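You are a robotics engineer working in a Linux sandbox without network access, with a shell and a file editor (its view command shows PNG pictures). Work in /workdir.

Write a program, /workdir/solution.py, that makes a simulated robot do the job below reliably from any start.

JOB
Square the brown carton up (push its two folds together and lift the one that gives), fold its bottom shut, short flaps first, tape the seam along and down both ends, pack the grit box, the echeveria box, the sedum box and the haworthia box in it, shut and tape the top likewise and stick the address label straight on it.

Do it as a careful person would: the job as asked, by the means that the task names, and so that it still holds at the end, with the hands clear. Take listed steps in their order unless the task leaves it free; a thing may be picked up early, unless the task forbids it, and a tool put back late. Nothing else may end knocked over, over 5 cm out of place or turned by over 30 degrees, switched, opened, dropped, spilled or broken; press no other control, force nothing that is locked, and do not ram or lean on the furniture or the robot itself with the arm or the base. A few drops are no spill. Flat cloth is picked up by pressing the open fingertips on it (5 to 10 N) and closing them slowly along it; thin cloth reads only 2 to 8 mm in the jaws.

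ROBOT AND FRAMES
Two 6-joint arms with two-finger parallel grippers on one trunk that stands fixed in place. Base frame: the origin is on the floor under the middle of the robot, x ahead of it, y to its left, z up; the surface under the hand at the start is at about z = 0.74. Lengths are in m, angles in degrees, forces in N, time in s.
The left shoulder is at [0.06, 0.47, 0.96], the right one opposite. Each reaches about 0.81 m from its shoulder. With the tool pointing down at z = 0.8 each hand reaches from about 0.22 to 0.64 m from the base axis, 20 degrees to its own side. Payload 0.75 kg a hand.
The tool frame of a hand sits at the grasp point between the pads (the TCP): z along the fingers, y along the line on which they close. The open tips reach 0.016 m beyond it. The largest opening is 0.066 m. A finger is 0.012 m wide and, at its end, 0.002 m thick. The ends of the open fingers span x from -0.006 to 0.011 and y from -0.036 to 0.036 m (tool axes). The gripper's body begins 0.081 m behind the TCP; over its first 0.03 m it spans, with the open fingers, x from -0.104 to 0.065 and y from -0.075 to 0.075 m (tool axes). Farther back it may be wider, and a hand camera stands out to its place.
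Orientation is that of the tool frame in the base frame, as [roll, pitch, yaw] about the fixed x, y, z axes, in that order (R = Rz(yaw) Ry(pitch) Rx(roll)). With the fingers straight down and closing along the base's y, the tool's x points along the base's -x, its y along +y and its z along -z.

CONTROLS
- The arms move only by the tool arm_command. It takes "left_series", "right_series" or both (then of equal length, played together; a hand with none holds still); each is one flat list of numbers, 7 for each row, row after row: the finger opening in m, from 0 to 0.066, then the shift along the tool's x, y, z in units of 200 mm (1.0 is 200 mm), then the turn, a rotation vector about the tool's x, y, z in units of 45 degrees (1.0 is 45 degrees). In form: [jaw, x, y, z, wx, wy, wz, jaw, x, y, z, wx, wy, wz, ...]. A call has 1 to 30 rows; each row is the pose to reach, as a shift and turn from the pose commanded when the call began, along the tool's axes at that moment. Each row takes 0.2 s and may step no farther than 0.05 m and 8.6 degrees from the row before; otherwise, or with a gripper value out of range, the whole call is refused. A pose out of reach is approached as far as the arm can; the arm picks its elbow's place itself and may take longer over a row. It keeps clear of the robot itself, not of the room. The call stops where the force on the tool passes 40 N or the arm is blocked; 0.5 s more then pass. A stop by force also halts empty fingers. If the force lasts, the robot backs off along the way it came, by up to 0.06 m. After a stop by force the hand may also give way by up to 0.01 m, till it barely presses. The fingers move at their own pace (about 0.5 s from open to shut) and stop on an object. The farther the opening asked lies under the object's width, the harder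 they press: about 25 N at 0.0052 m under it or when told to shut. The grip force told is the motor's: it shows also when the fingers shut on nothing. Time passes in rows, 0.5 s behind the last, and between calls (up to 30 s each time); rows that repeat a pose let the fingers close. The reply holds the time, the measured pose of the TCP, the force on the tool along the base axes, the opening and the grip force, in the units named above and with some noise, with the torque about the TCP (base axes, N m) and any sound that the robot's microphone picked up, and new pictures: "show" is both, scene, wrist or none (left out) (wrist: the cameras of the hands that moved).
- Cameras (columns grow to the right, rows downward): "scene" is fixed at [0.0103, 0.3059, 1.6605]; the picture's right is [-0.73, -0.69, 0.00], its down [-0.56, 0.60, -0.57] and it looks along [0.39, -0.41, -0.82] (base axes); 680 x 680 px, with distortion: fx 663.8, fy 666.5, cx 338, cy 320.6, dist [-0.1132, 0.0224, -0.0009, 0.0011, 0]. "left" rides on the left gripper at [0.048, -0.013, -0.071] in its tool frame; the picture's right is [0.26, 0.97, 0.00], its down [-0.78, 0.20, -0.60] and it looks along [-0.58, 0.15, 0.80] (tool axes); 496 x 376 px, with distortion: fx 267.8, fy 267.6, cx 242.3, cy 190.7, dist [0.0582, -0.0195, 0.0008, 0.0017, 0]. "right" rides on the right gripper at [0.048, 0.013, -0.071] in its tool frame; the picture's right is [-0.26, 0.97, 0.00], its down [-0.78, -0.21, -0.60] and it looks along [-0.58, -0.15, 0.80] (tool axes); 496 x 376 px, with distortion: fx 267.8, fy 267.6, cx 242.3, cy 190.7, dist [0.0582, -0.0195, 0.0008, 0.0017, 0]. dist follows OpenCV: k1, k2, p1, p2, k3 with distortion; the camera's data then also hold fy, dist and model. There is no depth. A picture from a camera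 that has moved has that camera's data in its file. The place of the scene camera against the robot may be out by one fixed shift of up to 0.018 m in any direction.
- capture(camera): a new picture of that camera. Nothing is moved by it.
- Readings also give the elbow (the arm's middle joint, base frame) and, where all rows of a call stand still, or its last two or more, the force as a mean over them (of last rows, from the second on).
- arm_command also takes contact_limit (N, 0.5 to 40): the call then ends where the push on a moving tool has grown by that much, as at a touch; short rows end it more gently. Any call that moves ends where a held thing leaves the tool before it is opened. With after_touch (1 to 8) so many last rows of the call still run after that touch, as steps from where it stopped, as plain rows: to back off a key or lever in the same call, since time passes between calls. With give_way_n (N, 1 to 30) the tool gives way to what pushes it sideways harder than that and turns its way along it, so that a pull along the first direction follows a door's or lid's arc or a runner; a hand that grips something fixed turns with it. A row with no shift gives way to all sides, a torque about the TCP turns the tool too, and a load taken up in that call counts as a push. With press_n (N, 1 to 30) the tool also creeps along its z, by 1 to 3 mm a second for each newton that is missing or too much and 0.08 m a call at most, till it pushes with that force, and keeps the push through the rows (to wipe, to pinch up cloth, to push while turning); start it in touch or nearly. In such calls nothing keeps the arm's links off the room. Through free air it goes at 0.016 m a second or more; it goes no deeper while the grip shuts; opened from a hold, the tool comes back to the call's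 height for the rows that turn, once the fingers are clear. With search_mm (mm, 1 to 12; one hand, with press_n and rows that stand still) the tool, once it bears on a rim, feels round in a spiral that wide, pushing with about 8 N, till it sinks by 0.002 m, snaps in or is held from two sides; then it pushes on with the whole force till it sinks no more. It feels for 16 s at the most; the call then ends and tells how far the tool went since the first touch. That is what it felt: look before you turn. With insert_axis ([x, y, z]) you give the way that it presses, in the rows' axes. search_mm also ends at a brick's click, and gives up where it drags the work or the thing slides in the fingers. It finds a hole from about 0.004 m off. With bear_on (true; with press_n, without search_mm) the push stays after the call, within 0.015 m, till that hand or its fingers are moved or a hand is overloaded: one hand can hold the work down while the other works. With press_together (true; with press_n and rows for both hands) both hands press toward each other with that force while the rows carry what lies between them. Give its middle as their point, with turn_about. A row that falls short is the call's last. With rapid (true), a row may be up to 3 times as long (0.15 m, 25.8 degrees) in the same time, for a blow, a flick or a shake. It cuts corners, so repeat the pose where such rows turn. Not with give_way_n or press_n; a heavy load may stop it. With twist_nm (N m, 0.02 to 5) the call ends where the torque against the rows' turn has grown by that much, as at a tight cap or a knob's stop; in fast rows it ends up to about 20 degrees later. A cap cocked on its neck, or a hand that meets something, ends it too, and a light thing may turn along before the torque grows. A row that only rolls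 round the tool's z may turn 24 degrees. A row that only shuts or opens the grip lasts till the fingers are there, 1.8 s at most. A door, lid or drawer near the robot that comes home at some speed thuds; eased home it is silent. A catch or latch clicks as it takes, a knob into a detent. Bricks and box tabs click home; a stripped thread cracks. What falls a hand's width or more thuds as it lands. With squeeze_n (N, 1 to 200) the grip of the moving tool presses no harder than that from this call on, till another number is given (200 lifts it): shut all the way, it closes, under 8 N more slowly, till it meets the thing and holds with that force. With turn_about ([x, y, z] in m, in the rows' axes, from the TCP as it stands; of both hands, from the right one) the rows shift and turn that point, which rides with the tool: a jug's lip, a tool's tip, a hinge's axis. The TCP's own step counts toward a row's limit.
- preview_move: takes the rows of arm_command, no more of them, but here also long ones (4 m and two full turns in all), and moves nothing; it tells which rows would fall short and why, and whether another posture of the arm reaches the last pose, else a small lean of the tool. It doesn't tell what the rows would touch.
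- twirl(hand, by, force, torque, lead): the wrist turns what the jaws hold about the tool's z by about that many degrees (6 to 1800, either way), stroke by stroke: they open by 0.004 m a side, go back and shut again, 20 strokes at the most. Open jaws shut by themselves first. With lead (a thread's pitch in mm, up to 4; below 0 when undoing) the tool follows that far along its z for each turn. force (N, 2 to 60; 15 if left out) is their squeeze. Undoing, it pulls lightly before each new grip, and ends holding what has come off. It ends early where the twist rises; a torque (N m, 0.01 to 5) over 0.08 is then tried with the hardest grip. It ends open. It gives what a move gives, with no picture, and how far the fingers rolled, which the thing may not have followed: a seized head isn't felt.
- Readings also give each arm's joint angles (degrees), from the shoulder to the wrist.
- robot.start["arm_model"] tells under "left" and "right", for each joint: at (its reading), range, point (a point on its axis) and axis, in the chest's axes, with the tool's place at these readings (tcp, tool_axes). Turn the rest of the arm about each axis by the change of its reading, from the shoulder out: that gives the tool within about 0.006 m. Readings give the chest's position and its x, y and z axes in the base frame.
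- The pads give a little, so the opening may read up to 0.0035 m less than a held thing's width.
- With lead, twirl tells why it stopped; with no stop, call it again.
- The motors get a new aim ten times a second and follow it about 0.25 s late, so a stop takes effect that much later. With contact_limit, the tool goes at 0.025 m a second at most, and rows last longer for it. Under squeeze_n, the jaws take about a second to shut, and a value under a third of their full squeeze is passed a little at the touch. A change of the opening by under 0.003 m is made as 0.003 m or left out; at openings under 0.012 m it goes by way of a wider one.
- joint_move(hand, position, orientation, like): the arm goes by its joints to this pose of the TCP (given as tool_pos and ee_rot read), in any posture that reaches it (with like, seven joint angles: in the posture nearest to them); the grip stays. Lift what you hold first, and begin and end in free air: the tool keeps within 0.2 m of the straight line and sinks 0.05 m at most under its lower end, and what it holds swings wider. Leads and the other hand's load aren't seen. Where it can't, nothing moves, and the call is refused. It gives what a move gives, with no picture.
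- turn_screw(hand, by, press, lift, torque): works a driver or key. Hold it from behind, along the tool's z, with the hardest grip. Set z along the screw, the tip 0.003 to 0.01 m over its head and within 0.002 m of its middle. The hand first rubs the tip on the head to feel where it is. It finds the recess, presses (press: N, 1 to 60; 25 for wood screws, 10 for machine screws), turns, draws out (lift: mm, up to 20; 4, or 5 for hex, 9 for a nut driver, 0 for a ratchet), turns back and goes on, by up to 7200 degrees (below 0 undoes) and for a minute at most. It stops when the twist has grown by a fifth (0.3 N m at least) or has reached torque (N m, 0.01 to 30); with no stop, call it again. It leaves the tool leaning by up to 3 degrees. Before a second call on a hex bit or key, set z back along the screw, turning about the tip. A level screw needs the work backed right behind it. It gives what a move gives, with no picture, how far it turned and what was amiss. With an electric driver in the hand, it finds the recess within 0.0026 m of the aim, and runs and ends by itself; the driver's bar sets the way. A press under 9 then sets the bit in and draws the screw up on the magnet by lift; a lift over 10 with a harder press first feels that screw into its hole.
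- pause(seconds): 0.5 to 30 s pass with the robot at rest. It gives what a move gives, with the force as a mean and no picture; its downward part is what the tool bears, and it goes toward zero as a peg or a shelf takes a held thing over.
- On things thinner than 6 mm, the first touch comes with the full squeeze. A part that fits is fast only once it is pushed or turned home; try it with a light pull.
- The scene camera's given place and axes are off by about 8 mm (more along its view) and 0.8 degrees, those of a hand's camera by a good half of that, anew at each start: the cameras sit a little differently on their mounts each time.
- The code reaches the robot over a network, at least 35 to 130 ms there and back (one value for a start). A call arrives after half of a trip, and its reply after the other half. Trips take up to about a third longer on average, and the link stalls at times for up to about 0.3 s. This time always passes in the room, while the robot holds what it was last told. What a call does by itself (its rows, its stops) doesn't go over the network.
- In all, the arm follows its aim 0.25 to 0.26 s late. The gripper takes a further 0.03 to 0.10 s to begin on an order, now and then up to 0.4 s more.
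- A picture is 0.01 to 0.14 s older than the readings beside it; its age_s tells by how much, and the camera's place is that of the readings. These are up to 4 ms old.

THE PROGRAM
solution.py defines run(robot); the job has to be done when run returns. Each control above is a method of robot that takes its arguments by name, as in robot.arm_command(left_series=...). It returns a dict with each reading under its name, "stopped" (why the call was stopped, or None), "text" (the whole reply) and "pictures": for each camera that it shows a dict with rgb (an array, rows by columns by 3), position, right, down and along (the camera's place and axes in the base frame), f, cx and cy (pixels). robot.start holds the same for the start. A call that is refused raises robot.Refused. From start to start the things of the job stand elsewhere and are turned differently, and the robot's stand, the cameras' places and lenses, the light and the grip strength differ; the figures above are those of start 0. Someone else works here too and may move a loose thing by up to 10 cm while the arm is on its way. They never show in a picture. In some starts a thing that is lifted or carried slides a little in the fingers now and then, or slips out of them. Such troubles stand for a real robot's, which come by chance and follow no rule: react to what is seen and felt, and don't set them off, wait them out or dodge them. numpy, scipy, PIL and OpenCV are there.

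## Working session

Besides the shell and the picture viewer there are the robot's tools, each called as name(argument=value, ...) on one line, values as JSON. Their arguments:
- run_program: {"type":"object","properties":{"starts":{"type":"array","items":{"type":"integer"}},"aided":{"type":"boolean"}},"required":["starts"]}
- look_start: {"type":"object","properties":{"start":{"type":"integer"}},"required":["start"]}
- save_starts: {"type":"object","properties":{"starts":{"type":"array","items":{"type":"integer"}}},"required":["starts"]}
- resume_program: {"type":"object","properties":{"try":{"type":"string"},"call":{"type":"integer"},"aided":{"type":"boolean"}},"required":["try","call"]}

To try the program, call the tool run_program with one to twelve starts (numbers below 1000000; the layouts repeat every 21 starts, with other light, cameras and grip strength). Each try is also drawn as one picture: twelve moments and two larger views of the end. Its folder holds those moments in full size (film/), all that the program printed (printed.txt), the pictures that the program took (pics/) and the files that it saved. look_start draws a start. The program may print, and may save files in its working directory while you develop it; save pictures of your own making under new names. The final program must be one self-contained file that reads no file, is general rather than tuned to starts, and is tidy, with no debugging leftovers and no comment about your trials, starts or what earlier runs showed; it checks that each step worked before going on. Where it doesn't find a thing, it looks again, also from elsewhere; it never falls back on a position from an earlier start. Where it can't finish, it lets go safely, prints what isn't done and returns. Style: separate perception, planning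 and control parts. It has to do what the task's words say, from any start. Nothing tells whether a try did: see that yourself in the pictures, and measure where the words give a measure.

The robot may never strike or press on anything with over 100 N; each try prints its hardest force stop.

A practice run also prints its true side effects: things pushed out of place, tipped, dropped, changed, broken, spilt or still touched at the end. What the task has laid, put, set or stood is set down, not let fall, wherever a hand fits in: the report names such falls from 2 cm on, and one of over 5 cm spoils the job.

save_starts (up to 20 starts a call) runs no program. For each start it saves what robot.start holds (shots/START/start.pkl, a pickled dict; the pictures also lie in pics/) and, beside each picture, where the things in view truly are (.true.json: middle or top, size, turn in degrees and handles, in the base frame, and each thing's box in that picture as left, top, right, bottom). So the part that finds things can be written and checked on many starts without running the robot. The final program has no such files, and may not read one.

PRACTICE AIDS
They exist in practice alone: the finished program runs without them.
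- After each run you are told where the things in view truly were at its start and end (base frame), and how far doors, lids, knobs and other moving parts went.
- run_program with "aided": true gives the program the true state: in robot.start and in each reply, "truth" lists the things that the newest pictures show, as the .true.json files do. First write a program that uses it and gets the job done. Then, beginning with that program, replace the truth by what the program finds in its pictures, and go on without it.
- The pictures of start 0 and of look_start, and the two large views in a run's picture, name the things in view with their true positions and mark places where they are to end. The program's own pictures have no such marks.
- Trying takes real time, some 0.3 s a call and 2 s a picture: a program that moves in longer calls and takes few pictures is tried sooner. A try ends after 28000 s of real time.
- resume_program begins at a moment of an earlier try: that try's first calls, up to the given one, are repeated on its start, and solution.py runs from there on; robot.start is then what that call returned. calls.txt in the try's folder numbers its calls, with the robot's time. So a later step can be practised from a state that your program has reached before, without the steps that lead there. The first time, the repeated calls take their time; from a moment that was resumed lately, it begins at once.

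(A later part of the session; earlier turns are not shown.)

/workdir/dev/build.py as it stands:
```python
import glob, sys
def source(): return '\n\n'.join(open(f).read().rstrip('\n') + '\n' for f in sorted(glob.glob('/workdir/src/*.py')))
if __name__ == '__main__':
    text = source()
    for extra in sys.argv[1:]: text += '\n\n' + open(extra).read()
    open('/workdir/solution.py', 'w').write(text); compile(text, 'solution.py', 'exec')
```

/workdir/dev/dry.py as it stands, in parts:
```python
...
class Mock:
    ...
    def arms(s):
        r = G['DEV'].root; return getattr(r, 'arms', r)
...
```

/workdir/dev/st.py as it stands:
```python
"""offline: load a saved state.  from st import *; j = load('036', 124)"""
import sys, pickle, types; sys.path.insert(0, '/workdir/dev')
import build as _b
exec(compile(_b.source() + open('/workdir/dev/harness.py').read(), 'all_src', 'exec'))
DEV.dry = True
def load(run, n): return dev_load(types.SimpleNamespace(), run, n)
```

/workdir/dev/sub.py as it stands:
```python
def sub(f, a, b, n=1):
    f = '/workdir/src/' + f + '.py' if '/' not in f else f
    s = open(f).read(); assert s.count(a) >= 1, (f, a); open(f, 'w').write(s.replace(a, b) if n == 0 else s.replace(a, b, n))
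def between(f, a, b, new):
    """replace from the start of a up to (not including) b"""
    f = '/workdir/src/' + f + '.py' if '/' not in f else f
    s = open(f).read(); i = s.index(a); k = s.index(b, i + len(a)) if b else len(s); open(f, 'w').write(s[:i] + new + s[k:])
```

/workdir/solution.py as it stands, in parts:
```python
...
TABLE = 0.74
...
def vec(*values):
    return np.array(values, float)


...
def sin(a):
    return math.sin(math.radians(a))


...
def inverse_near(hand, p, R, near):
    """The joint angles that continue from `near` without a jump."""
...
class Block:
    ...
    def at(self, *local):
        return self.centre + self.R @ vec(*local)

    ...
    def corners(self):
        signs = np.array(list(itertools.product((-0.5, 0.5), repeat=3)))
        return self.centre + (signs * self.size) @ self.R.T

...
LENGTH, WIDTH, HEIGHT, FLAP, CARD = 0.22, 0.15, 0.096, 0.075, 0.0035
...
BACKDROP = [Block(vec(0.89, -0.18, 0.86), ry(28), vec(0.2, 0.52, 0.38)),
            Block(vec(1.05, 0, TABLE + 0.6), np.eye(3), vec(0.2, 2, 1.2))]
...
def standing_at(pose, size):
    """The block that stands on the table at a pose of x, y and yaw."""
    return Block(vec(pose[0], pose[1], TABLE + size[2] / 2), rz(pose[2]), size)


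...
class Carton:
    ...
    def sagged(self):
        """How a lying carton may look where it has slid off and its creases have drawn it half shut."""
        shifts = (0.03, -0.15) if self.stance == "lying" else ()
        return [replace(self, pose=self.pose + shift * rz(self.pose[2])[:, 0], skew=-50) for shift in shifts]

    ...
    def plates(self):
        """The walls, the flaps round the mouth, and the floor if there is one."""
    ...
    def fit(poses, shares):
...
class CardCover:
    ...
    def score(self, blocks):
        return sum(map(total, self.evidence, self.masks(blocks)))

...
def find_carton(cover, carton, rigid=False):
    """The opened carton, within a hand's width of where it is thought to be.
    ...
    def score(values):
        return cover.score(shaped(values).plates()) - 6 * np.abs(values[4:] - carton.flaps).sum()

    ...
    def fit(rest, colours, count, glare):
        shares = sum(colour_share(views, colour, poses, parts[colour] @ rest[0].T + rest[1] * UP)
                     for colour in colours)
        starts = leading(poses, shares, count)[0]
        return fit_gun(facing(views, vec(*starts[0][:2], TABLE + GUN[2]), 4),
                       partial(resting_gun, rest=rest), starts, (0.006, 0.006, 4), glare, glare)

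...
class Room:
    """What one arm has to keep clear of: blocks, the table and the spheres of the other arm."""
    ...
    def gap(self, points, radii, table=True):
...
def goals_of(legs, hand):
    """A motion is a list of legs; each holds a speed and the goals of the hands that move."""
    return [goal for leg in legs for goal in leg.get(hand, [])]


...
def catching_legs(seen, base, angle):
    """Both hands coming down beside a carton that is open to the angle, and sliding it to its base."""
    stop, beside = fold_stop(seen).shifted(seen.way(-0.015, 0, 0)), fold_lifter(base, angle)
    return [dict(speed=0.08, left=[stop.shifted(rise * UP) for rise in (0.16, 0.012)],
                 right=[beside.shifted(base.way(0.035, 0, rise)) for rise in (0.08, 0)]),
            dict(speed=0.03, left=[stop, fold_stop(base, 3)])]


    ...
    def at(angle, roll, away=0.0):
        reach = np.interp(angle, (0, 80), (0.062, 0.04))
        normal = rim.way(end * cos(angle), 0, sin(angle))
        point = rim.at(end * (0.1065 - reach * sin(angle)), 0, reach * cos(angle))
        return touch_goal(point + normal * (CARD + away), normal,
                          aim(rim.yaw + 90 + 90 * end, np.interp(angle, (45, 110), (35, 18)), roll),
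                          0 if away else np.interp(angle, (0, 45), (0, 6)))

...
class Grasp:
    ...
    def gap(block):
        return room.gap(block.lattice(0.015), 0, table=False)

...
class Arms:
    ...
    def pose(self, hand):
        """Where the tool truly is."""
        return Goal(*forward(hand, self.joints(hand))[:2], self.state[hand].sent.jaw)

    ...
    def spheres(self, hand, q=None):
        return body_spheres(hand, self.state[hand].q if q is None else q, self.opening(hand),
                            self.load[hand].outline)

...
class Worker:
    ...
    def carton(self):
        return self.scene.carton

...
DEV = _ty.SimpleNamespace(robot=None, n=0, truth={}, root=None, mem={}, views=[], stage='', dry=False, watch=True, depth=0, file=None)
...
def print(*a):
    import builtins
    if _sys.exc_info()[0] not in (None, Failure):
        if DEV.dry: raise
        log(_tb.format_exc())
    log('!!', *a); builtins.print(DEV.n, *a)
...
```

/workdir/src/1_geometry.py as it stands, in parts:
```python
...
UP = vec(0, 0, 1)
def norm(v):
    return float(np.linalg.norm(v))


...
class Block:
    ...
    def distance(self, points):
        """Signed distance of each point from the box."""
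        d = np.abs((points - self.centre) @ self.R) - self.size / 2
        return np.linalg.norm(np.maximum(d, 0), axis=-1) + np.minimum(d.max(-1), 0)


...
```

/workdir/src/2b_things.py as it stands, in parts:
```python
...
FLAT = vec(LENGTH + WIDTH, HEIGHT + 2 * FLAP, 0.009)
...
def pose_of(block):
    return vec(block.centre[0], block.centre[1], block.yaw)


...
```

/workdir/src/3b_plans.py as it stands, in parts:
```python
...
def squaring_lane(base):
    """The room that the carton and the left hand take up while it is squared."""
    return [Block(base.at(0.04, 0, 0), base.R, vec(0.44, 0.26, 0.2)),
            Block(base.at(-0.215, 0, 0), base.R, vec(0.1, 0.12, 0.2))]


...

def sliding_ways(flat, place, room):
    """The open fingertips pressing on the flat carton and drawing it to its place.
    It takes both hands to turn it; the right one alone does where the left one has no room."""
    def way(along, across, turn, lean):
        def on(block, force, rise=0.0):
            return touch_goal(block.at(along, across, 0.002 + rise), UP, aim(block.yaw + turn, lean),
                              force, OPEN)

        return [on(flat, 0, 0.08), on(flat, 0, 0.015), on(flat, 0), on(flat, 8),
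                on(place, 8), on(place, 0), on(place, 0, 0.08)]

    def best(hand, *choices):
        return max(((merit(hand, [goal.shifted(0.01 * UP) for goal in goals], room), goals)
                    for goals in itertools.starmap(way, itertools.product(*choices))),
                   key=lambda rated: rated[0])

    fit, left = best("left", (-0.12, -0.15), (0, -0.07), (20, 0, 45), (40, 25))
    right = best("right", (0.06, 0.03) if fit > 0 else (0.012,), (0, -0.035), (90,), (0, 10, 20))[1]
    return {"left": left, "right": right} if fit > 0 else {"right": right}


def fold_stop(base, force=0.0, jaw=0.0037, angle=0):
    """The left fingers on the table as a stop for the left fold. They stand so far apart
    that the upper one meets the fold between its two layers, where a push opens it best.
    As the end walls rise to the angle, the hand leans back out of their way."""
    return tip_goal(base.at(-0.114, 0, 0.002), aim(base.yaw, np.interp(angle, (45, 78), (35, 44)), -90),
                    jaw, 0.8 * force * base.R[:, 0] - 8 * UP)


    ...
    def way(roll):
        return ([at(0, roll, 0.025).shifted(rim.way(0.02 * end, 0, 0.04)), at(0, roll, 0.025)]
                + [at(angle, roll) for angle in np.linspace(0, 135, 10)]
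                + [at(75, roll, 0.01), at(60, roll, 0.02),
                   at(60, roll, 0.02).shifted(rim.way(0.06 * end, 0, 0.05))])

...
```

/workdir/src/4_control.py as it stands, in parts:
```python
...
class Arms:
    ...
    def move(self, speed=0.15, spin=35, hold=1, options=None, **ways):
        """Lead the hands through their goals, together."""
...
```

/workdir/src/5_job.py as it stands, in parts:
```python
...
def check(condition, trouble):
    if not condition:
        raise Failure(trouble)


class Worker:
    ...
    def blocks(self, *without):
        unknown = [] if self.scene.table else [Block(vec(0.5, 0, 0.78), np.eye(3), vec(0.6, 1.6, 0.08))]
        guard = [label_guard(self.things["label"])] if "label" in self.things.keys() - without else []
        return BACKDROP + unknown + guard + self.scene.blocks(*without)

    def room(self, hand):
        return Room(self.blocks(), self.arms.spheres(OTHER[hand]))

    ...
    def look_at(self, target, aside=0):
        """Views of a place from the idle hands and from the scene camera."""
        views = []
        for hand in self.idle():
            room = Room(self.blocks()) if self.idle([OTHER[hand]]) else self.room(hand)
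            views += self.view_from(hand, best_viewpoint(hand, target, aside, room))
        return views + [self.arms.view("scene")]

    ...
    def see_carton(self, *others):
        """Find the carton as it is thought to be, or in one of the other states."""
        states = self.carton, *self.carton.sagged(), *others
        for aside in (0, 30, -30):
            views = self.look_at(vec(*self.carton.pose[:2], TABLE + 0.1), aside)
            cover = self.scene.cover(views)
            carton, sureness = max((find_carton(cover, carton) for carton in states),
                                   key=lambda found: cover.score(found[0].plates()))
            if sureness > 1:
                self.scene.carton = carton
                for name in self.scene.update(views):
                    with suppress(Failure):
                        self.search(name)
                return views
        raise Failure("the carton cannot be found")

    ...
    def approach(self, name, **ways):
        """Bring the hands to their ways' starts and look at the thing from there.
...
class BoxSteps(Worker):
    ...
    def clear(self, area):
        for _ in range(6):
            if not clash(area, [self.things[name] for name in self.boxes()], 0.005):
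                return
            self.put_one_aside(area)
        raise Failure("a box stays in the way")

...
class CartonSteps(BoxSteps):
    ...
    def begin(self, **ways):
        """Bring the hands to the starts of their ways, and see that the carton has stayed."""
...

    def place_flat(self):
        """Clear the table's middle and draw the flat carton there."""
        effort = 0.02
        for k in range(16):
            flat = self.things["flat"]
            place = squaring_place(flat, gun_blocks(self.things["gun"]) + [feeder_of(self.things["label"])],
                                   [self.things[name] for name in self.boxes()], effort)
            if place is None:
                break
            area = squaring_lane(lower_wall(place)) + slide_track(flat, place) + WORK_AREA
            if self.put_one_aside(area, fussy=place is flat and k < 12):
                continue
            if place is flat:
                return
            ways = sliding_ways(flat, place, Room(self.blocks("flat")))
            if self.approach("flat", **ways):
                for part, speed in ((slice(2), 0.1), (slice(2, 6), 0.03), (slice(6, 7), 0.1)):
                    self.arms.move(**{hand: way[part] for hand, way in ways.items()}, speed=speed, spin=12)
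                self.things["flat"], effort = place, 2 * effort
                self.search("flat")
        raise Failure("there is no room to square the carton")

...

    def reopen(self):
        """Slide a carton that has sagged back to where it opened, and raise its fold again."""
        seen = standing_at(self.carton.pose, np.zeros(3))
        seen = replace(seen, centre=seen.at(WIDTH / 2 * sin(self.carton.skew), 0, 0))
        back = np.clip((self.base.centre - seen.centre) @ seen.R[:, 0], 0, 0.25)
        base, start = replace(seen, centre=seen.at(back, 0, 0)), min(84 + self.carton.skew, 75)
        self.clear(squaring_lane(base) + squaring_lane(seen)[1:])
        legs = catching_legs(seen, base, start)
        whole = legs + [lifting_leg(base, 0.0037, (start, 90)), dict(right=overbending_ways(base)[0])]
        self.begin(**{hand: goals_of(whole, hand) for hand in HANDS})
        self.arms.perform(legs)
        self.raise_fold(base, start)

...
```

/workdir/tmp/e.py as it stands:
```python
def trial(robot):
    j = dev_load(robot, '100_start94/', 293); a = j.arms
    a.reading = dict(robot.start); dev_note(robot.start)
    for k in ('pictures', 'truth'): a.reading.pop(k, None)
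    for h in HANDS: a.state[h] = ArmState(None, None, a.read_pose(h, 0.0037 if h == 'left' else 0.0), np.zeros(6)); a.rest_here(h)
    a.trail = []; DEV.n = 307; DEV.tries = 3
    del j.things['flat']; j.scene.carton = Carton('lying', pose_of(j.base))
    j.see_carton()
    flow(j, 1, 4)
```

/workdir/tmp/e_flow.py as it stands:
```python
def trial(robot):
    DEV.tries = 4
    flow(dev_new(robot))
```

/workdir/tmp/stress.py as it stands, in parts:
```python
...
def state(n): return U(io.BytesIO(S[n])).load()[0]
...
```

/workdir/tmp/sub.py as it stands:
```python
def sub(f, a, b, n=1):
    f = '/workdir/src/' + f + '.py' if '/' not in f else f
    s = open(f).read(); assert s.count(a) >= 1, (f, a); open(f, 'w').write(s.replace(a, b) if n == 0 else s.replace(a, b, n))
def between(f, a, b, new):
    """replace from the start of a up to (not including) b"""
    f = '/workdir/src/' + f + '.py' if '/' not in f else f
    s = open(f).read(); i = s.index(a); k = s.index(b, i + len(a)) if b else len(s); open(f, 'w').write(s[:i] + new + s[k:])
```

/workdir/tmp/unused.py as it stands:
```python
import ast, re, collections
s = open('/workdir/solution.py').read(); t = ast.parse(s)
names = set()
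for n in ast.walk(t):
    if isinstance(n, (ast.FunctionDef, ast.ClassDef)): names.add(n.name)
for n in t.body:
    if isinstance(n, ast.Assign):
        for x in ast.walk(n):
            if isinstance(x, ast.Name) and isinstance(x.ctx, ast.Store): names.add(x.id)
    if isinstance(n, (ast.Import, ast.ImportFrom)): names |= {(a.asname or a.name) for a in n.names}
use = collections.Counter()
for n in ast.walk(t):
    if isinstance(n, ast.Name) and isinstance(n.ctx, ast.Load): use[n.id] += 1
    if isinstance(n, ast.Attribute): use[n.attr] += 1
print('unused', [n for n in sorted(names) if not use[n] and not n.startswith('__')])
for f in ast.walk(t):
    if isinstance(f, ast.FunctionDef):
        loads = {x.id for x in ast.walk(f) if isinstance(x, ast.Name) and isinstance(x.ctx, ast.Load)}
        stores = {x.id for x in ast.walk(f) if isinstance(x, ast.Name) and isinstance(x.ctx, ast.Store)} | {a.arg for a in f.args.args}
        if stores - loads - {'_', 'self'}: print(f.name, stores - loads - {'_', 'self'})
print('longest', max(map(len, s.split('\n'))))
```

resume_program(try="099_start94", call=307, aided=true)

```text
start 94: the program ran to its end; ended at 559 s after 116 calls; force stops 3, the hardest at 56 N; side effects: none; picture: runs/102_start94/film.png
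truly, at the start (base frame, m): brown carton middle [0.44, -0.105, 0.742], turned -76.0 degrees; grit box middle [0.581, 0.243, 0.756], turned -111.0 degrees; brown carton inside top [0.399, -0.115, 0.818], turned -76.0 degrees; echeveria box middle [0.383, 0.095, 0.76], turned -169.0 degrees; sedum box middle [0.444, 0.252, 0.76], turned 82.0 degrees; haworthia box middle [0.525, 0.133, 0.76], turned 48.0 degrees; address label middle [0.667, 0.105, 0.815], turned -87.0 degrees; brown carton left bottom flap middle [0.352, -0.091, 0.748], turned to 0.0 degrees (shut 90.0, open 0.0); brown carton front bottom flap middle [0.356, -0.126, 0.742], turned to 0.0 degrees (shut 90.0, open 0.0); brown carton left wall middle [0.432, -0.071, 0.748], turned to 2.0 degrees (shut 90.0, open 0.0); brown carton back bottom flap middle [0.392, -0.271, 0.751], turned to 0.0 degrees (shut 90.0, open 0.0); brown carton back wall middle [0.476, -0.25, 0.751], turned to 178.0 degrees (shut 90.0, open 0.0); brown carton left top flap middle [0.512, -0.051, 0.748], turned to 0.0 degrees (shut 90.0, open 0.0); brown carton right bottom flap middle [0.405, -0.304, 0.744], turned to -0.0 degrees (shut 90.0, open 0.0); brown carton front top flap middle [0.524, -0.084, 0.742], turned to 0.0 degrees (shut 90.0, open 0.0); brown carton right wall middle [0.485, -0.285, 0.744], turned to 2.0 degrees (shut 90.0, open 0.0)
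truly, at the end (base frame, m): brown carton middle [0.348, 0.107, 0.742], turned -67.0 degrees; grit box middle [0.581, 0.243, 0.756], turned -111.0 degrees; brown carton inside top [0.309, 0.091, 0.818], turned -67.0 degrees; echeveria box middle [0.378, 0.324, 0.76], turned -119.0 degrees; sedum box middle [0.45, 0.288, 0.76], turned 68.0 degrees; haworthia box middle [0.528, 0.355, 0.76], turned 46.0 degrees; address label middle [0.667, 0.105, 0.815], turned -87.0 degrees; red tape gun middle [0.597, -0.526, 0.769], turned -1.0 degrees; brown carton left top flap middle [0.404, 0.186, 0.789], turned to 0.2 degrees (shut 90.0, open 0.0)
truly, parts that move: brown carton left bottom flap turns from 90 (shut) to 0 (open) degrees: 0 at the start, 0 to 0 on the way, 0 at the end; brown carton front bottom flap turns from 90 (shut) to 0 (open) degrees: 0 at the start, 0 to 0.3 on the way, 0.3 at the end; brown carton left wall turns from 90 (shut) to 0 (open) degrees: 2 at the start, 2 to 35.4 on the way, 35.4 at the end; brown carton back bottom flap turns from 90 (shut) to 0 (open) degrees: 0 at the start, 0 to 0.1 on the way, 0.1 at the end; brown carton back wall turns from 90 (shut) to 0 (open) degrees: 178 at the start, 144.6 to 178 on the way, 144.6 at the end; brown carton left top flap turns from 90 (shut) to 0 (open) degrees: 0 at the start, 0 to 0.2 on the way, 0.2 at the end; brown carton right bottom flap turns from 90 (shut) to 0 (open) degrees: -0 at the start, -0 to 0.2 on the way, 0.2 at the end; brown carton front top flap turns from 90 (shut) to 0 (open) degrees: 0 at the start, 0 to 0.1 on the way, 0.1 at the end
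334 Could not square the carton up: a move was stopped: stopped in row 5 (left hand): the force on the tool passed its limit at 44 N (the readings are from after the stop); the commanded pose is now the measured one.
378 Could not square the carton up: a move was stopped: stopped in row 6 (left hand): the force on the tool passed its limit at 56 N (the readings are from after the stop); the commanded pose is now the measured one.
413 Could not square the carton up: a move was stopped: stopped in row 6 (left hand): the force on the tool passed its limit at 55 N (the readings are from after the stop); the commanded pose is now the measured one.
423 GAVE UP at step 1
423 end at call 423 real 176 s
```

```bash
cd /workdir && cp old/solution_099.py solution.py; awk '$1>=319 && $1<=345' runs/102_start94/log.txt | cut -c1-190; grep -n "^BACKDROP" -A8 src/*.py; cat > tmp/q.py <<'E'
from st import *
j = load('102_start94/', 332); a = j.arms
print('table', j.scene.table.corners().min(0), j.scene.table.corners().max(0))
seen = standing_at(j.carton.pose, np.zeros(3)); seen = replace(seen, centre=seen.at(WIDTH / 2 * sin(j.carton.skew), 0, 0))
legs = catching_legs(seen, j.base, 31)
for g in goals_of(legs, 'left'):
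    q = inverse_near('left', g.p, g.R, a.state['left'].q)
    print(g.tip, np.round(q), 'gap backdrop %.3f' % Room(BACKDROP).gap(*a.spheres('left', q), table=False))
E
./py tmp/q.py
```

```text
319    find_carton [360 13] -66.0 skew 5 flaps [68.  2.  0. 45.] sure 1.59 | [372 51 788] -67 Z[0.9 0.4 -0.0] bbf=0 fbf=0 lbf=0 lw=35 rbf=0 0.6s
319    find_carton [379 44] -67.5 skew -52 flaps [-0.  0. -3.  0.] sure 2.02 | [372 51 788] -67 Z[0.9 0.4 -0.0] bbf=0 fbf=0 lbf=0 lw=35 rbf=0 0.4s
319    find_carton [379 47] -66.9 skew -53 flaps [-2.  0. -2. -2.] sure 2.04 | [372 51 788] -67 Z[0.9 0.4 -0.0] bbf=0 fbf=0 lbf=0 lw=35 rbf=0 0.4s
319    find_label [673 103] -85.9 sure 1.44 true [[0.667, 0.105, 0.815], -87.0] 0.1s
319    see label refit update 3 [673 103] -85.9 sure 1.44 err [6 -2] 1
319    see echeveria refit update 3 [387 326] 63.7 sure 1.29 err [9 2] 3
319    see grit refit update 3 [587 243] 68.2 sure 1.52 err [6 0] -1
319 == 1 square the carton up t=437
330    find_carton [373 48] -66.9 skew -53 flaps [-2.  0. -2. -2.] sure 1.97 | [372 51 788] -67 Z[0.9 0.4 -0.0] bbf=0 fbf=0 lbf=0 lw=35 rbf=0? 0.2s
332 reopen L e[-2 3 -3] F[-2 2 3] w4 R e[2 -1 2] F[0 1 3] w0 | [372 51 788] -67 Z[0.9 0.4 -0.0] bbf=0 fbf=0 lbf=0 lw=35 rbf=0?
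333    ODD arm_command {'stopped': 'stopped in row 5 (left hand): the force on the tool passed its limit at 44 N (the readings are from after the stop); the commanded pose is now the measure
334 reopen L e[0 0 0] F[-1 0 2] w4 | [372 51 788] -67 Z[0.9 0.4 -0.0] bbf=0 fbf=0 lbf=0 lw=35 rbf=0?
334 !! Could not square the carton up: a move was stopped: stopped in row 5 (left hand): the force on the tool passed its limit at 44 N (the readings are from after the stop); the commanded 
336 retrace L e[3 -3 3] F[1 -1 -4] w4 | [372 51 788] -67 Z[0.9 0.4 -0.0] bbf=0 fbf=0 lbf=0 lw=35 rbf=0?
338 retrace L e[-1 -2 2] F[0 0 -3] w4 R e[1 -2 3] F[2 0 -3] w0 | [372 51 788] -67 Z[0.9 0.4 -0.0] bbf=0 fbf=0 lbf=0 lw=35 rbf=0?
src/2b_things.py:21:BACKDROP = [Block(vec(0.89, -0.18, 0.86), ry(28), vec(0.2, 0.52, 0.38)),
src/2b_things.py-22-            Block(vec(1.05, 0, TABLE + 0.6), np.eye(3), vec(0.2, 2, 1.2))]
src/2b_things.py-23-RIGHT, FAR, LEFT, NEAR = range(4)
src/2b_things.py-24-
src/2b_things.py-25-
src/2b_things.py-26-def standing_at(pose, size):
src/2b_things.py-27-    """The block that stands on the table at a pose of x, y and yaw."""
src/2b_things.py-28-    return Block(vec(pose[0], pose[1], TABLE + size[2] / 2), rz(pose[2]), size)
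src/2b_things.py-29-
332 table [ 0.295 -0.785 -0.26 ] [0.995 0.415 0.74 ]
332 [0.3054 0.2207 0.902 ] [ 35. -11. 139.  42.  27.  24.] gap backdrop 0.126
332 [0.3054 0.2207 0.754 ] [ 35.  20. 145. 129.  23. -69.] gap backdrop 0.031
332 [0.3054 0.2207 0.742 ] [ 35.  23. 144. 134.  25. -74.] gap backdrop 0.031
332 [0.3915 0.0129 0.742 ] [50. 42. 96. 53. 14. 22.] gap backdrop 0.119
```

```bash
cd /workdir && grep -n "table" src/3c_boxes.py src/3b_plans.py | head -20; grep -n "def free_spots" -A14 src/3c_boxes.py; grep -n "class Block" -A42 src/1_geometry.py; grep -n "def blocks" -A12 src/2d_finding.py
```

```text
src/3c_boxes.py:75:def best_drawing(box, table, room):
src/3c_boxes.py:78:        return room.gap(block.lattice(0.015), 0, table=False)
src/3c_boxes.py:82:        return (table.distance(place.centre - box.size[2] * UP) < -0.015
src/3c_boxes.py:101:def free_spots(size, table, room, xs, ys, margin):
src/3c_boxes.py:102:    """Places where a box stands clear of the room, each with a cost for lying near the table's edge."""
src/3c_boxes.py:105:        spot, inland = standing_at((x, y, yaw), size), -table.distance(vec(x, y, table.centre[2]))
src/3c_boxes.py:106:        if inland > 0.028 and room.gap(spot.lattice(), 0, table=False) > margin:
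src/3c_boxes.py:111:def handover_spots(size, table, room):
src/3c_boxes.py:114:             in free_spots(size, table, room, np.arange(0.3, 0.42, 0.01), np.arange(0.02, 0.13, 0.02), 0.02))
src/3c_boxes.py:118:def spare_spots(box, table, room):
src/3c_boxes.py:120:    spots = free_spots(box.size, table, room, np.arange(0.29, 0.6, 0.03),
src/3b_plans.py:33:    """A pose from which the hand sees the target against the table; None if there is none."""
src/3b_plans.py:126:    """The left fingers on the table as a stop for the left fold. They stand so far apart
src/3b_plans.py:140:    they bear down on it, so that the table's friction can take over from the left stop."""
src/3b_plans.py:322:def tipping_ways(gun, table):
src/3b_plans.py:324:    over onto its plate. There are none where it would fall off the table."""
src/3b_plans.py:326:    if table.distance(top + gun.way(0, 0, -0.16) - 0.2 * UP) < 0:
101:def free_spots(size, table, room, xs, ys, margin):
102-    """Places where a box stands clear of the room, each with a cost for lying near the table's edge."""
103-    spots = []
104-    for x, y, yaw in grid_points(xs, ys, range(0, 180, 15)):
105-        spot, inland = standing_at((x, y, yaw), size), -table.distance(vec(x, y, table.centre[2]))
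106-        if inland > 0.028 and room.gap(spot.lattice(), 0, table=False) > margin:
107-            spots.append((20 * max(0, 0.075 - inland), spot))
108-    return spots
109-
110-
111-def handover_spots(size, table, room):
112-    """Places from which the right hand can pack a box, each with its merit."""
113-    rated = ((rated_grasps("right", spot, PACKING_GRASPS, room), cost, spot) for cost, spot
114-             in free_spots(size, table, room, np.arange(0.3, 0.42, 0.01), np.arange(0.02, 0.13, 0.02), 0.02))
115-    return [(grasps[0][0] - cost, spot) for grasps, cost, spot in rated if grasps]
136:class Block:
137-    """A box in space: its middle, its axes and its three edge lengths."""
138-    centre: np.ndarray
139-    R: np.ndarray
140-    size: np.ndarray
141-
142-    @property
143-    def yaw(self):
144-        return heading(self.R[:, 0])
145-
146-    def at(self, *local):
147-        return self.centre + self.R @ vec(*local)
148-
149-    def way(self, *local):
150-        return self.R @ vec(*local)
151-
152-    def corners(self):
153-        signs = np.array(list(itertools.product((-0.5, 0.5), repeat=3)))
154-        return self.centre + (signs * self.size) @ self.R.T
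155-
156-    def lattice(self, spacing=0.03):
157-        """Points that fill the box, no farther apart than this."""
158-        steps = [np.linspace(-s / 2, s / 2, 1 + math.ceil(s / spacing)) for s in self.size]
159-        return self.centre + grid_points(*steps) @ self.R.T
160-
161-    def distance(self, points):
162-        """Signed distance of each point from the box."""
163-        d = np.abs((points - self.centre) @ self.R) - self.size / 2
164-        return np.linalg.norm(np.maximum(d, 0), axis=-1) + np.minimum(d.max(-1), 0)
165-
166-
167-@dataclass
168-class Goal:
169-    """A pose of the TCP, the opening of the fingers, and the force and torque to exert there."""
170-    p: np.ndarray
171-    R: np.ndarray
172-    jaw: float = None
173-    push: np.ndarray = field(default_factory=lambda: np.zeros(3))
174-    twist: np.ndarray = field(default_factory=lambda: np.zeros(3))
175-
176-    def shifted(self, shift, **changes):
177-        """The goal moved into free air, where it pushes on nothing."""
178-        return replace(Goal(self.p + shift, self.R, self.jaw), **changes)
227:    def blocks(self, *without):
228-        blocks = [block for name, block in self.things.items() if name not in without]
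229-        if "label" in self.things and "feeder" not in without:
230-            blocks.append(feeder_of(self.things["label"]))
231-        if self.carton and "carton" not in without:
232-            blocks += self.carton.plates()
233-        return blocks
234-
235-    def cover(self, views):
236-        return CardCover(views, self.table, BACKDROP + self.blocks("flat", "carton"))
237-
238-    def search(self, name, views, poses):
239-        if name == "flat":
```

```bash
cd /workdir && ./py - <<'E'
from sub import *
sub('3b_plans', '''def sliding_ways(flat, place, room):
    """The open fingertips pressing on the flat carton and drawing it to its place.
    It takes both hands to turn it; the right one alone does where the left one has no room."""
''', '''def sliding_ways(flat, place, room, half_open=False):
    """The open fingertips pressing on the flat carton and drawing it to its place.
    It takes both hands to turn it; the right one alone does where the left one has no room,
    and where the carton is half open and has to be pressed flat first."""
    high = 0.17 if half_open else 0.08

''')
sub('3b_plans', '''        return [on(flat, 0, 0.08), on(flat, 0, 0.015), on(flat, 0), on(flat, 8),
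                on(place, 8), on(place, 0), on(place, 0, 0.08)]
''', '''        return [on(flat, 0, high), on(flat, 0, 0.015), on(flat, 0), on(flat, 8),
                on(place, 8), on(place, 0), on(place, 0, high)]
''')
sub('3b_plans', '''    right = best("right", (0.06, 0.03) if fit > 0 else (0.012,), (0, -0.035), (90,), (0, 10, 20))[1]
    return {"left": left, "right": right} if fit > 0 else {"right": right}
''', '''    both = fit > 0 and not half_open
    right = best("right", (0.06, 0.03) if both else (0.012,), (0, -0.035), (90,), (0, 10, 20))[1]
    return {"left": left, "right": right} if both else {"right": right}
''')
sub('5_job', '''            if self.approach("flat", **ways):
                for part, speed in ((slice(2), 0.1), (slice(2, 6), 0.03), (slice(6, 7), 0.1)):
                    self.arms.move(**{hand: way[part] for hand, way in ways.items()}, speed=speed, spin=12)
''', '''            if self.approach("flat", **ways):
                self.slide(ways)
''')
sub('5_job', '''    def place_flat(self):''', '''    def slide(self, ways):
        for part, speed in ((slice(2), 0.1), (slice(2, 6), 0.03), (slice(6, 7), 0.1)):
            self.arms.move(**{hand: way[part] for hand, way in ways.items()}, speed=speed, spin=12)

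    def place_flat(self):''')
between('5_job', '    def reopen(self):', '        legs = catching_legs', '''    def draw_back(self):
        """Draw a carton that has sagged and slid off back to where it opened."""
        flat = standing_at(self.carton.pose, FLAT)
        place = standing_at((*self.base.at(WIDTH / 2, 0, 0)[:2], flat.yaw), FLAT)
        if norm(place.centre - flat.centre) > 0.05:
            ways = sliding_ways(flat, place, Room(self.blocks("carton")), half_open=True)
            self.begin(**ways)
            self.slide(ways)
            self.scene.carton = replace(self.carton, pose=pose_of(place))
            self.see_carton()

    def reopen(self):
        """Raise the fold of a carton that has sagged back."""
        if self.carton.skew < -35:
            self.draw_back()
        seen = standing_at(self.carton.pose, np.zeros(3))
        seen = replace(seen, centre=seen.at(WIDTH / 2 * sin(self.carton.skew), 0, 0))
        back = np.clip((self.base.centre - seen.centre) @ seen.R[:, 0], 0, 0.12)
        base, start = replace(seen, centre=seen.at(back, 0, 0)), min(84 + self.carton.skew, 75)
        check(self.scene.table.distance(fold_stop(seen).tip - 0.2 * UP) < -0.04,
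              "the carton lies too near the table's edge")
        self.clear(squaring_lane(seen))
''')
E
grep -n "def reopen" -A20 src/5_job.py; python3 dev/build.py dev/harness.py tmp/e.py
```

```text
421:    def reopen(self):
422-        """Raise the fold of a carton that has sagged back."""
423-        if self.carton.skew < -35:
424-            self.draw_back()
425-        seen = standing_at(self.carton.pose, np.zeros(3))
426-        seen = replace(seen, centre=seen.at(WIDTH / 2 * sin(self.carton.skew), 0, 0))
427-        back = np.clip((self.base.centre - seen.centre) @ seen.R[:, 0], 0, 0.12)
428-        base, start = replace(seen, centre=seen.at(back, 0, 0)), min(84 + self.carton.skew, 75)
429-        check(self.scene.table.distance(fold_stop(seen).tip - 0.2 * UP) < -0.04,
430-              "the carton lies too near the table's edge")
431-        self.clear(squaring_lane(seen))
432-        legs = catching_legs(seen, base, start)
433-        whole = legs + [lifting_leg(base, 0.0037, (start, 90)), dict(right=overbending_ways(base)[0])]
434-        self.begin(**{hand: goals_of(whole, hand) for hand in HANDS})
435-        self.arms.perform(legs)
436-        self.raise_fold(base, start)
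437-
438-    def square(self):
439-        for jaw, force in ((0.0037, 15), (0.003, 20), (0.0045, 20), (0.0037, 22)):
440-            if self.carton is None:
441-                self.open_flat(jaw, force)
```

resume_program(try="099_start94", call=307, aided=true)

```text
start 94: the program ran to its end; ended at 638 s after 138 calls; force stops 0; side effects: none; picture: runs/103_start94/film.png
truly, at the start (base frame, m): brown carton middle [0.44, -0.105, 0.742], turned -76.0 degrees; grit box middle [0.581, 0.243, 0.756], turned -111.0 degrees; brown carton inside top [0.399, -0.115, 0.818], turned -76.0 degrees; echeveria box middle [0.383, 0.095, 0.76], turned -169.0 degrees; sedum box middle [0.444, 0.252, 0.76], turned 82.0 degrees; haworthia box middle [0.525, 0.133, 0.76], turned 48.0 degrees; address label middle [0.667, 0.105, 0.815], turned -87.0 degrees; brown carton left bottom flap middle [0.352, -0.091, 0.748], turned to 0.0 degrees (shut 90.0, open 0.0); brown carton front bottom flap middle [0.356, -0.126, 0.742], turned to 0.0 degrees (shut 90.0, open 0.0); brown carton left wall middle [0.432, -0.071, 0.748], turned to 2.0 degrees (shut 90.0, open 0.0); brown carton back bottom flap middle [0.392, -0.271, 0.751], turned to 0.0 degrees (shut 90.0, open 0.0); brown carton back wall middle [0.476, -0.25, 0.751], turned to 178.0 degrees (shut 90.0, open 0.0); brown carton left top flap middle [0.512, -0.051, 0.748], turned to 0.0 degrees (shut 90.0, open 0.0); brown carton right bottom flap middle [0.405, -0.304, 0.744], turned to -0.0 degrees (shut 90.0, open 0.0); brown carton front top flap middle [0.524, -0.084, 0.742], turned to 0.0 degrees (shut 90.0, open 0.0); brown carton right wall middle [0.485, -0.285, 0.744], turned to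 2.0 degrees (shut 90.0, open 0.0)
truly, at the end (base frame, m): brown carton middle [0.345, -0.201, 0.864], turned -48.0 degrees; grit box middle [0.581, 0.243, 0.756], turned -111.0 degrees; brown carton inside top [0.402, -0.15, 0.906], turned -48.0 degrees; echeveria box middle [0.378, 0.324, 0.76], turned -119.0 degrees; sedum box middle [0.452, 0.294, 0.76], turned 63.0 degrees; haworthia box middle [0.528, 0.355, 0.76], turned 46.0 degrees; address label middle [0.667, 0.105, 0.815], turned -87.0 degrees; brown carton front bottom flap middle [0.345, -0.201, 0.95], turned to 0.3 degrees (shut 90.0, open 0.0); brown carton left bottom flap middle [0.352, -0.095, 0.915], turned to 80.3 degrees (shut 90.0, open 0.0); brown carton left wall middle [0.327, -0.067, 0.864], turned to 89.6 degrees (shut 90.0, open 0.0); brown carton back bottom flap middle [0.46, -0.099, 0.95], turned to -1.3 degrees (shut 90.0, open 0.0); brown carton right bottom flap middle [0.452, -0.205, 0.915], turned to 79.9 degrees (shut 90.0, open 0.0); brown carton back wall middle [0.459, -0.099, 0.864], turned to 90.4 degrees (shut 90.0, open 0.0); brown carton left top flap middle [0.327, -0.067, 0.782], turned to 0.2 degrees (shut 90.0, open 0.0); brown carton right wall middle [0.477, -0.233, 0.864], turned to 89.6 degrees (shut 90.0, open 0.0); brown carton front top flap middle [0.345, -0.201, 0.778], turned to 0.8 degrees (shut 90.0, open 0.0)
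truly, parts that move: brown carton left bottom flap turns from 90 (shut) to 0 (open) degrees: 0 at the start, 0 to 133.4 on the way, 80.3 at the end; brown carton front bottom flap turns from 90 (shut) to 0 (open) degrees: 0 at the start, 0 to 0.3 on the way, 0.3 at the end; brown carton left wall turns from 90 (shut) to 0 (open) degrees: 2 at the start, 2 to 135 on the way, 89.6 at the end; brown carton back bottom flap turns from 90 (shut) to 0 (open) degrees: 0 at the start, -1.3 to 0.2 on the way, -1.3 at the end; brown carton back wall turns from 90 (shut) to 0 (open) degrees: 178 at the start, 45 to 178 on the way, 90.4 at the end; brown carton left top flap turns from 90 (shut) to 0 (open) degrees: 0 at the start, 0 to 0.2 on the way, 0.2 at the end; brown carton right bottom flap turns from 90 (shut) to 0 (open) degrees: -0 at the start, -0 to 133.4 on the way, 79.9 at the end; brown carton front top flap turns from 90 (shut) to 0 (open) degrees: 0 at the start, 0 to 1 on the way, 0.8 at the end
445 ALL DONE
445 end at call 445 real 328 s
```

```bash
cd /workdir && cp old/solution_099.py solution.py; awk '$1>=319' runs/103_start94/log.txt | grep -E "slide|reopen|raise_fold|==|!!|find_carton" | cut -c1-175 | head -36
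cp tmp/e_flow.py tmp/e.py; for n in 13 5; do timeout 250 ./go $n 3 2>&1 | tail -3; done; python3 dev/build.py && python3 tmp/unused.py; diff old/solution_099.py solution.py | grep -c '^[<>]'; cp solution.py old/solution_104.py; mkdir -p old/src_104 && cp src/* old/src_104/
```

```text
319    find_carton [351 14] -75.0 skew 0 flaps [44. 45.  0. 38.] sure 1.58 | [372 51 788] -67 Z[0.9 0.4 -0.0] bbf=0 fbf=0 lbf=0 lw=35 rbf=0 0.4s
319    find_carton [380 46] -67.3 skew -53 flaps [-2.  0. -2. -2.] sure 2.04 | [372 51 788] -67 Z[0.9 0.4 -0.0] bbf=0 fbf=0 lbf=0 lw=35 rbf=0 0.4s
319    find_carton [379 47] -66.8 skew -53 flaps [-2.  0. -0. -2.] sure 2.04 | [372 51 788] -67 Z[0.9 0.4 -0.0] bbf=0 fbf=0 lbf=0 lw=35 rbf=0 0.4s
319 == 1 square the carton up t=437
327    find_carton [379 48] -65.2 skew -53 flaps [-2.  0. -0. -2.] sure 2.06 | [372 51 788] -67 Z[0.9 0.4 -0.0] bbf=0 fbf=0? lbf=0 lw=35 rbf=0 0.1s
329 slide R e[-1 3 5] F[0 0 2] w66 | [372 50 752] -67 Z[0.9 0.4 -0.0] bbf=0 fbf=0 lbf=0 lw=7 rbf=0
332 slide R e[-1 10 8] F[0 4 3] w66 | [454 -152 746] -66 Z[0.9 0.4 0.0] bbf=0 fbf=0 lbf=0? lw=2 rbf=0
334 slide R e[-1 -1 -3] F[0 0 -3] w66 | [454 -155 752] -67 Z[0.9 0.4 -0.0] bbf=0 fbf=0 lbf=0? lw=6 rbf=0
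343    find_carton [455 -157] -67.8 skew -80 flaps [ 6. 54. -1.  2.] sure 2.09 | [454 -155 752] -67 Z[0.9 0.4 -0.0] bbf=0 fbf=0 lbf=0 lw=6 rbf=0 0.5s
343    find_carton [456 -157] -67.0 skew -80 flaps [ 4.  6. -3.  0.] sure 2.10 | [454 -155 752] -67 Z[0.9 0.4 -0.0] bbf=0 fbf=0 lbf=0 lw=6 rbf=0 0.6s
343    find_carton [452 -159] -67.5 skew -78 flaps [ 8. 52. 11.  6.] sure 2.07 | [454 -155 752] -67 Z[0.9 0.4 -0.0] bbf=0 fbf=0 lbf=0 lw=6 rbf=0 0.4s
353    find_carton [458 -160] -67.2 skew -80 flaps [ 4.  6. -3.  0.] sure 2.10 | [454 -155 752] -67 Z[0.9 0.4 -0.0] bbf=0 fbf=0? lbf=0 lw=6 rbf=0 0.1s
355 reopen L e[1 2 1] F[-2 2 2] w4 R e[1 -1 3] F[0 0 2] w0 | [454 -155 752] -67 Z[0.9 0.4 -0.0] bbf=0 fbf=0 lbf=0 lw=6 rbf=0
357 reopen L e[2 7 1] F[-12 20 23] w5 | [454 -155 752] -67 Z[0.9 0.4 -0.0] bbf=0? fbf=0 lbf=0 lw=6 rbf=0
360 raise_fold L e[3 4 0] F[-4 9 14] w3 R e[0 -7 -5] F[-4 -10 5] w0 | [422 -84 820] -67 Z[0.9 0.4 -0.0] bbf=0 fbf=0 lbf=0 lw=96 rbf=0
362 raise_fold L e[-1 0 -1] F[3 -3 -3] w4 | [418 -78 817] -67 Z[0.9 0.4 0.0] bbf=0 fbf=0 lbf=0 lw=100 rbf=0
367 raise_fold R e[-4 6 5] F[-3 -4 7] w0 | [394 -19 796] -66 Z[0.9 0.4 -0.0] bbf=0 fbf=0 lbf=0 lw=135 rbf=0
371 raise_fold R e[-1 1 -2] F[0 1 -2] w0 | [414 -64 819] -67 Z[0.9 0.4 0.0] bbf=0 fbf=0 lbf=0 lw=93 rbf=0
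383    find_carton [421 -66] -67.0 skew 2 flaps [-2. -6. -2. -6.] sure 2.06 | [414 -64 819] -67 Z[0.9 0.4 0.0] bbf=0 fbf=0 lbf=0 lw=93 rbf=0 0.4s
383    find_carton [418 -64] 21.2 skew -10 flaps [3. 3. 2. 6.] sure 1.97 | [414 -64 819] -67 Z[0.9 0.4 0.0] bbf=0 fbf=0 lbf=0 lw=93 rbf=0 0.5s
383    find_carton [417 -64] 21.1 skew -11 flaps [1. 2. 4. 6.] sure 1.97 | [414 -64 819] -67 Z[0.9 0.4 0.0] bbf=0 fbf=0 lbf=0 lw=93 rbf=0 0.5s
383 == 2 stand it bottom up t=548
393    find_carton [421 -63] -66.6 skew 2 flaps [-2. -6. -2. -6.] sure 2.01 | [414 -64 819] -67 Z[0.9 0.4 0.0] bbf=0 fbf=0 lbf=0 lw=93 rbf=0 0.1s
417    find_carton [404 -153] -48.0 skew -1 flaps [ 0. -4. -2. -4.] sure 1.98 | [401 -150 864] -48 Z[-0.0 0.0 -1.0] bbf=-1 fbf=0 lbf=0 lw=90 rbf=0 0.5s
417    find_carton [432 -123] -46.2 skew 3 flaps [ -2. -27.   0.   4.] sure 1.55 | [401 -150 864] -48 Z[-0.0 0.0 -1.0] bbf=-1 fbf=0 lbf=0 lw=90 rbf=0 0.5s
417 == 3 fold the short bottom flaps t=591
427    find_carton [405 -153] -48.0 skew -1 flaps [ 0. -4. -2. -4.] sure 1.82 | [401 -150 864] -48 Z[-0.0 0.0 -1.0] bbf=-1 fbf=0 lbf=0 lw=90 rbf=0 0.1s
445    find_carton [404 -153] -48.4 skew -1 flaps [75. -4. 75.  0.] sure 2.02 | [402 -150 864] -48 Z[-0.0 0.0 -1.0] bbf=-1 fbf=0 lbf=80 lw=90 rbf=80 0.3s
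445 !! ALL DONE
445 !! end at call 445 real 328 s
866 ALL DONE
866 end at call 866 real 34 s
dry run ok, calls up to 866
818 ALL DONE
818 end at call 818 real 33 s
dry run ok, calls up to 818
unused ['run']
longest 111
49
```

```bash
cd /workdir && ./py - <<'E'
from sub import *
between('5_job', '        states = self.carton, *self.carton.sagged(), *others\n', '            if sureness > 1:\n                self.scene.carton = carton', '''        for aside in (0, 30, -30):
            views = self.look_at(vec(*self.carton.pose[:2], TABLE + 0.1), aside)
            cover = self.scene.cover(views)
            fits = [find_carton(cover, carton) for carton in (self.carton, *others)]
            fits += [fit for carton in self.carton.sagged() if (fit := find_carton(cover, carton))[0].skew < -25]
            carton, sureness = max(fits, key=lambda fit: cover.score(fit[0].plates()))
''')
sub('5_job', '''            fits += [fit for carton in self.carton.sagged() if (fit := find_carton(cover, carton))[0].skew < -25]
''', '''            sagged = [find_carton(cover, carton) for carton in self.carton.sagged()]
            fits += [fit for fit in sagged if fit[0].skew < -25]
''')
E
grep -n "def see_carton" -A19 src/5_job.py; timeout 250 ./go 13 3 2>&1 | tail -3; python3 dev/build.py && python3 tmp/unused.py; cp solution.py old/solution_104.py; cp src/* old/src_104/; grep -c "DEV\." solution.py
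```

```text
119:    def see_carton(self, *others):
120-        """Find the carton as it is thought to be, or in one of the other states."""
121-        for aside in (0, 30, -30):
122-            views = self.look_at(vec(*self.carton.pose[:2], TABLE + 0.1), aside)
123-            cover = self.scene.cover(views)
124-            fits = [find_carton(cover, carton) for carton in (self.carton, *others)]
125-            sagged = [find_carton(cover, carton) for carton in self.carton.sagged()]
126-            fits += [fit for fit in sagged if fit[0].skew < -25]
127-            carton, sureness = max(fits, key=lambda fit: cover.score(fit[0].plates()))
128-            if sureness > 1:
129-                self.scene.carton = carton
130-                for name in self.scene.update(views):
131-                    with suppress(Failure):
132-                        self.search(name)
133-                return views
134-        raise Failure("the carton cannot be found")
135-
136-    def arrive(self, ways):
137-        """Bring the hands to the starts of their ways, with an idle one out of the way."""
138-        for hand in HANDS:
866 ALL DONE
866 end at call 866 real 32 s
dry run ok, calls up to 866
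unused ['run']
longest 111
0
```

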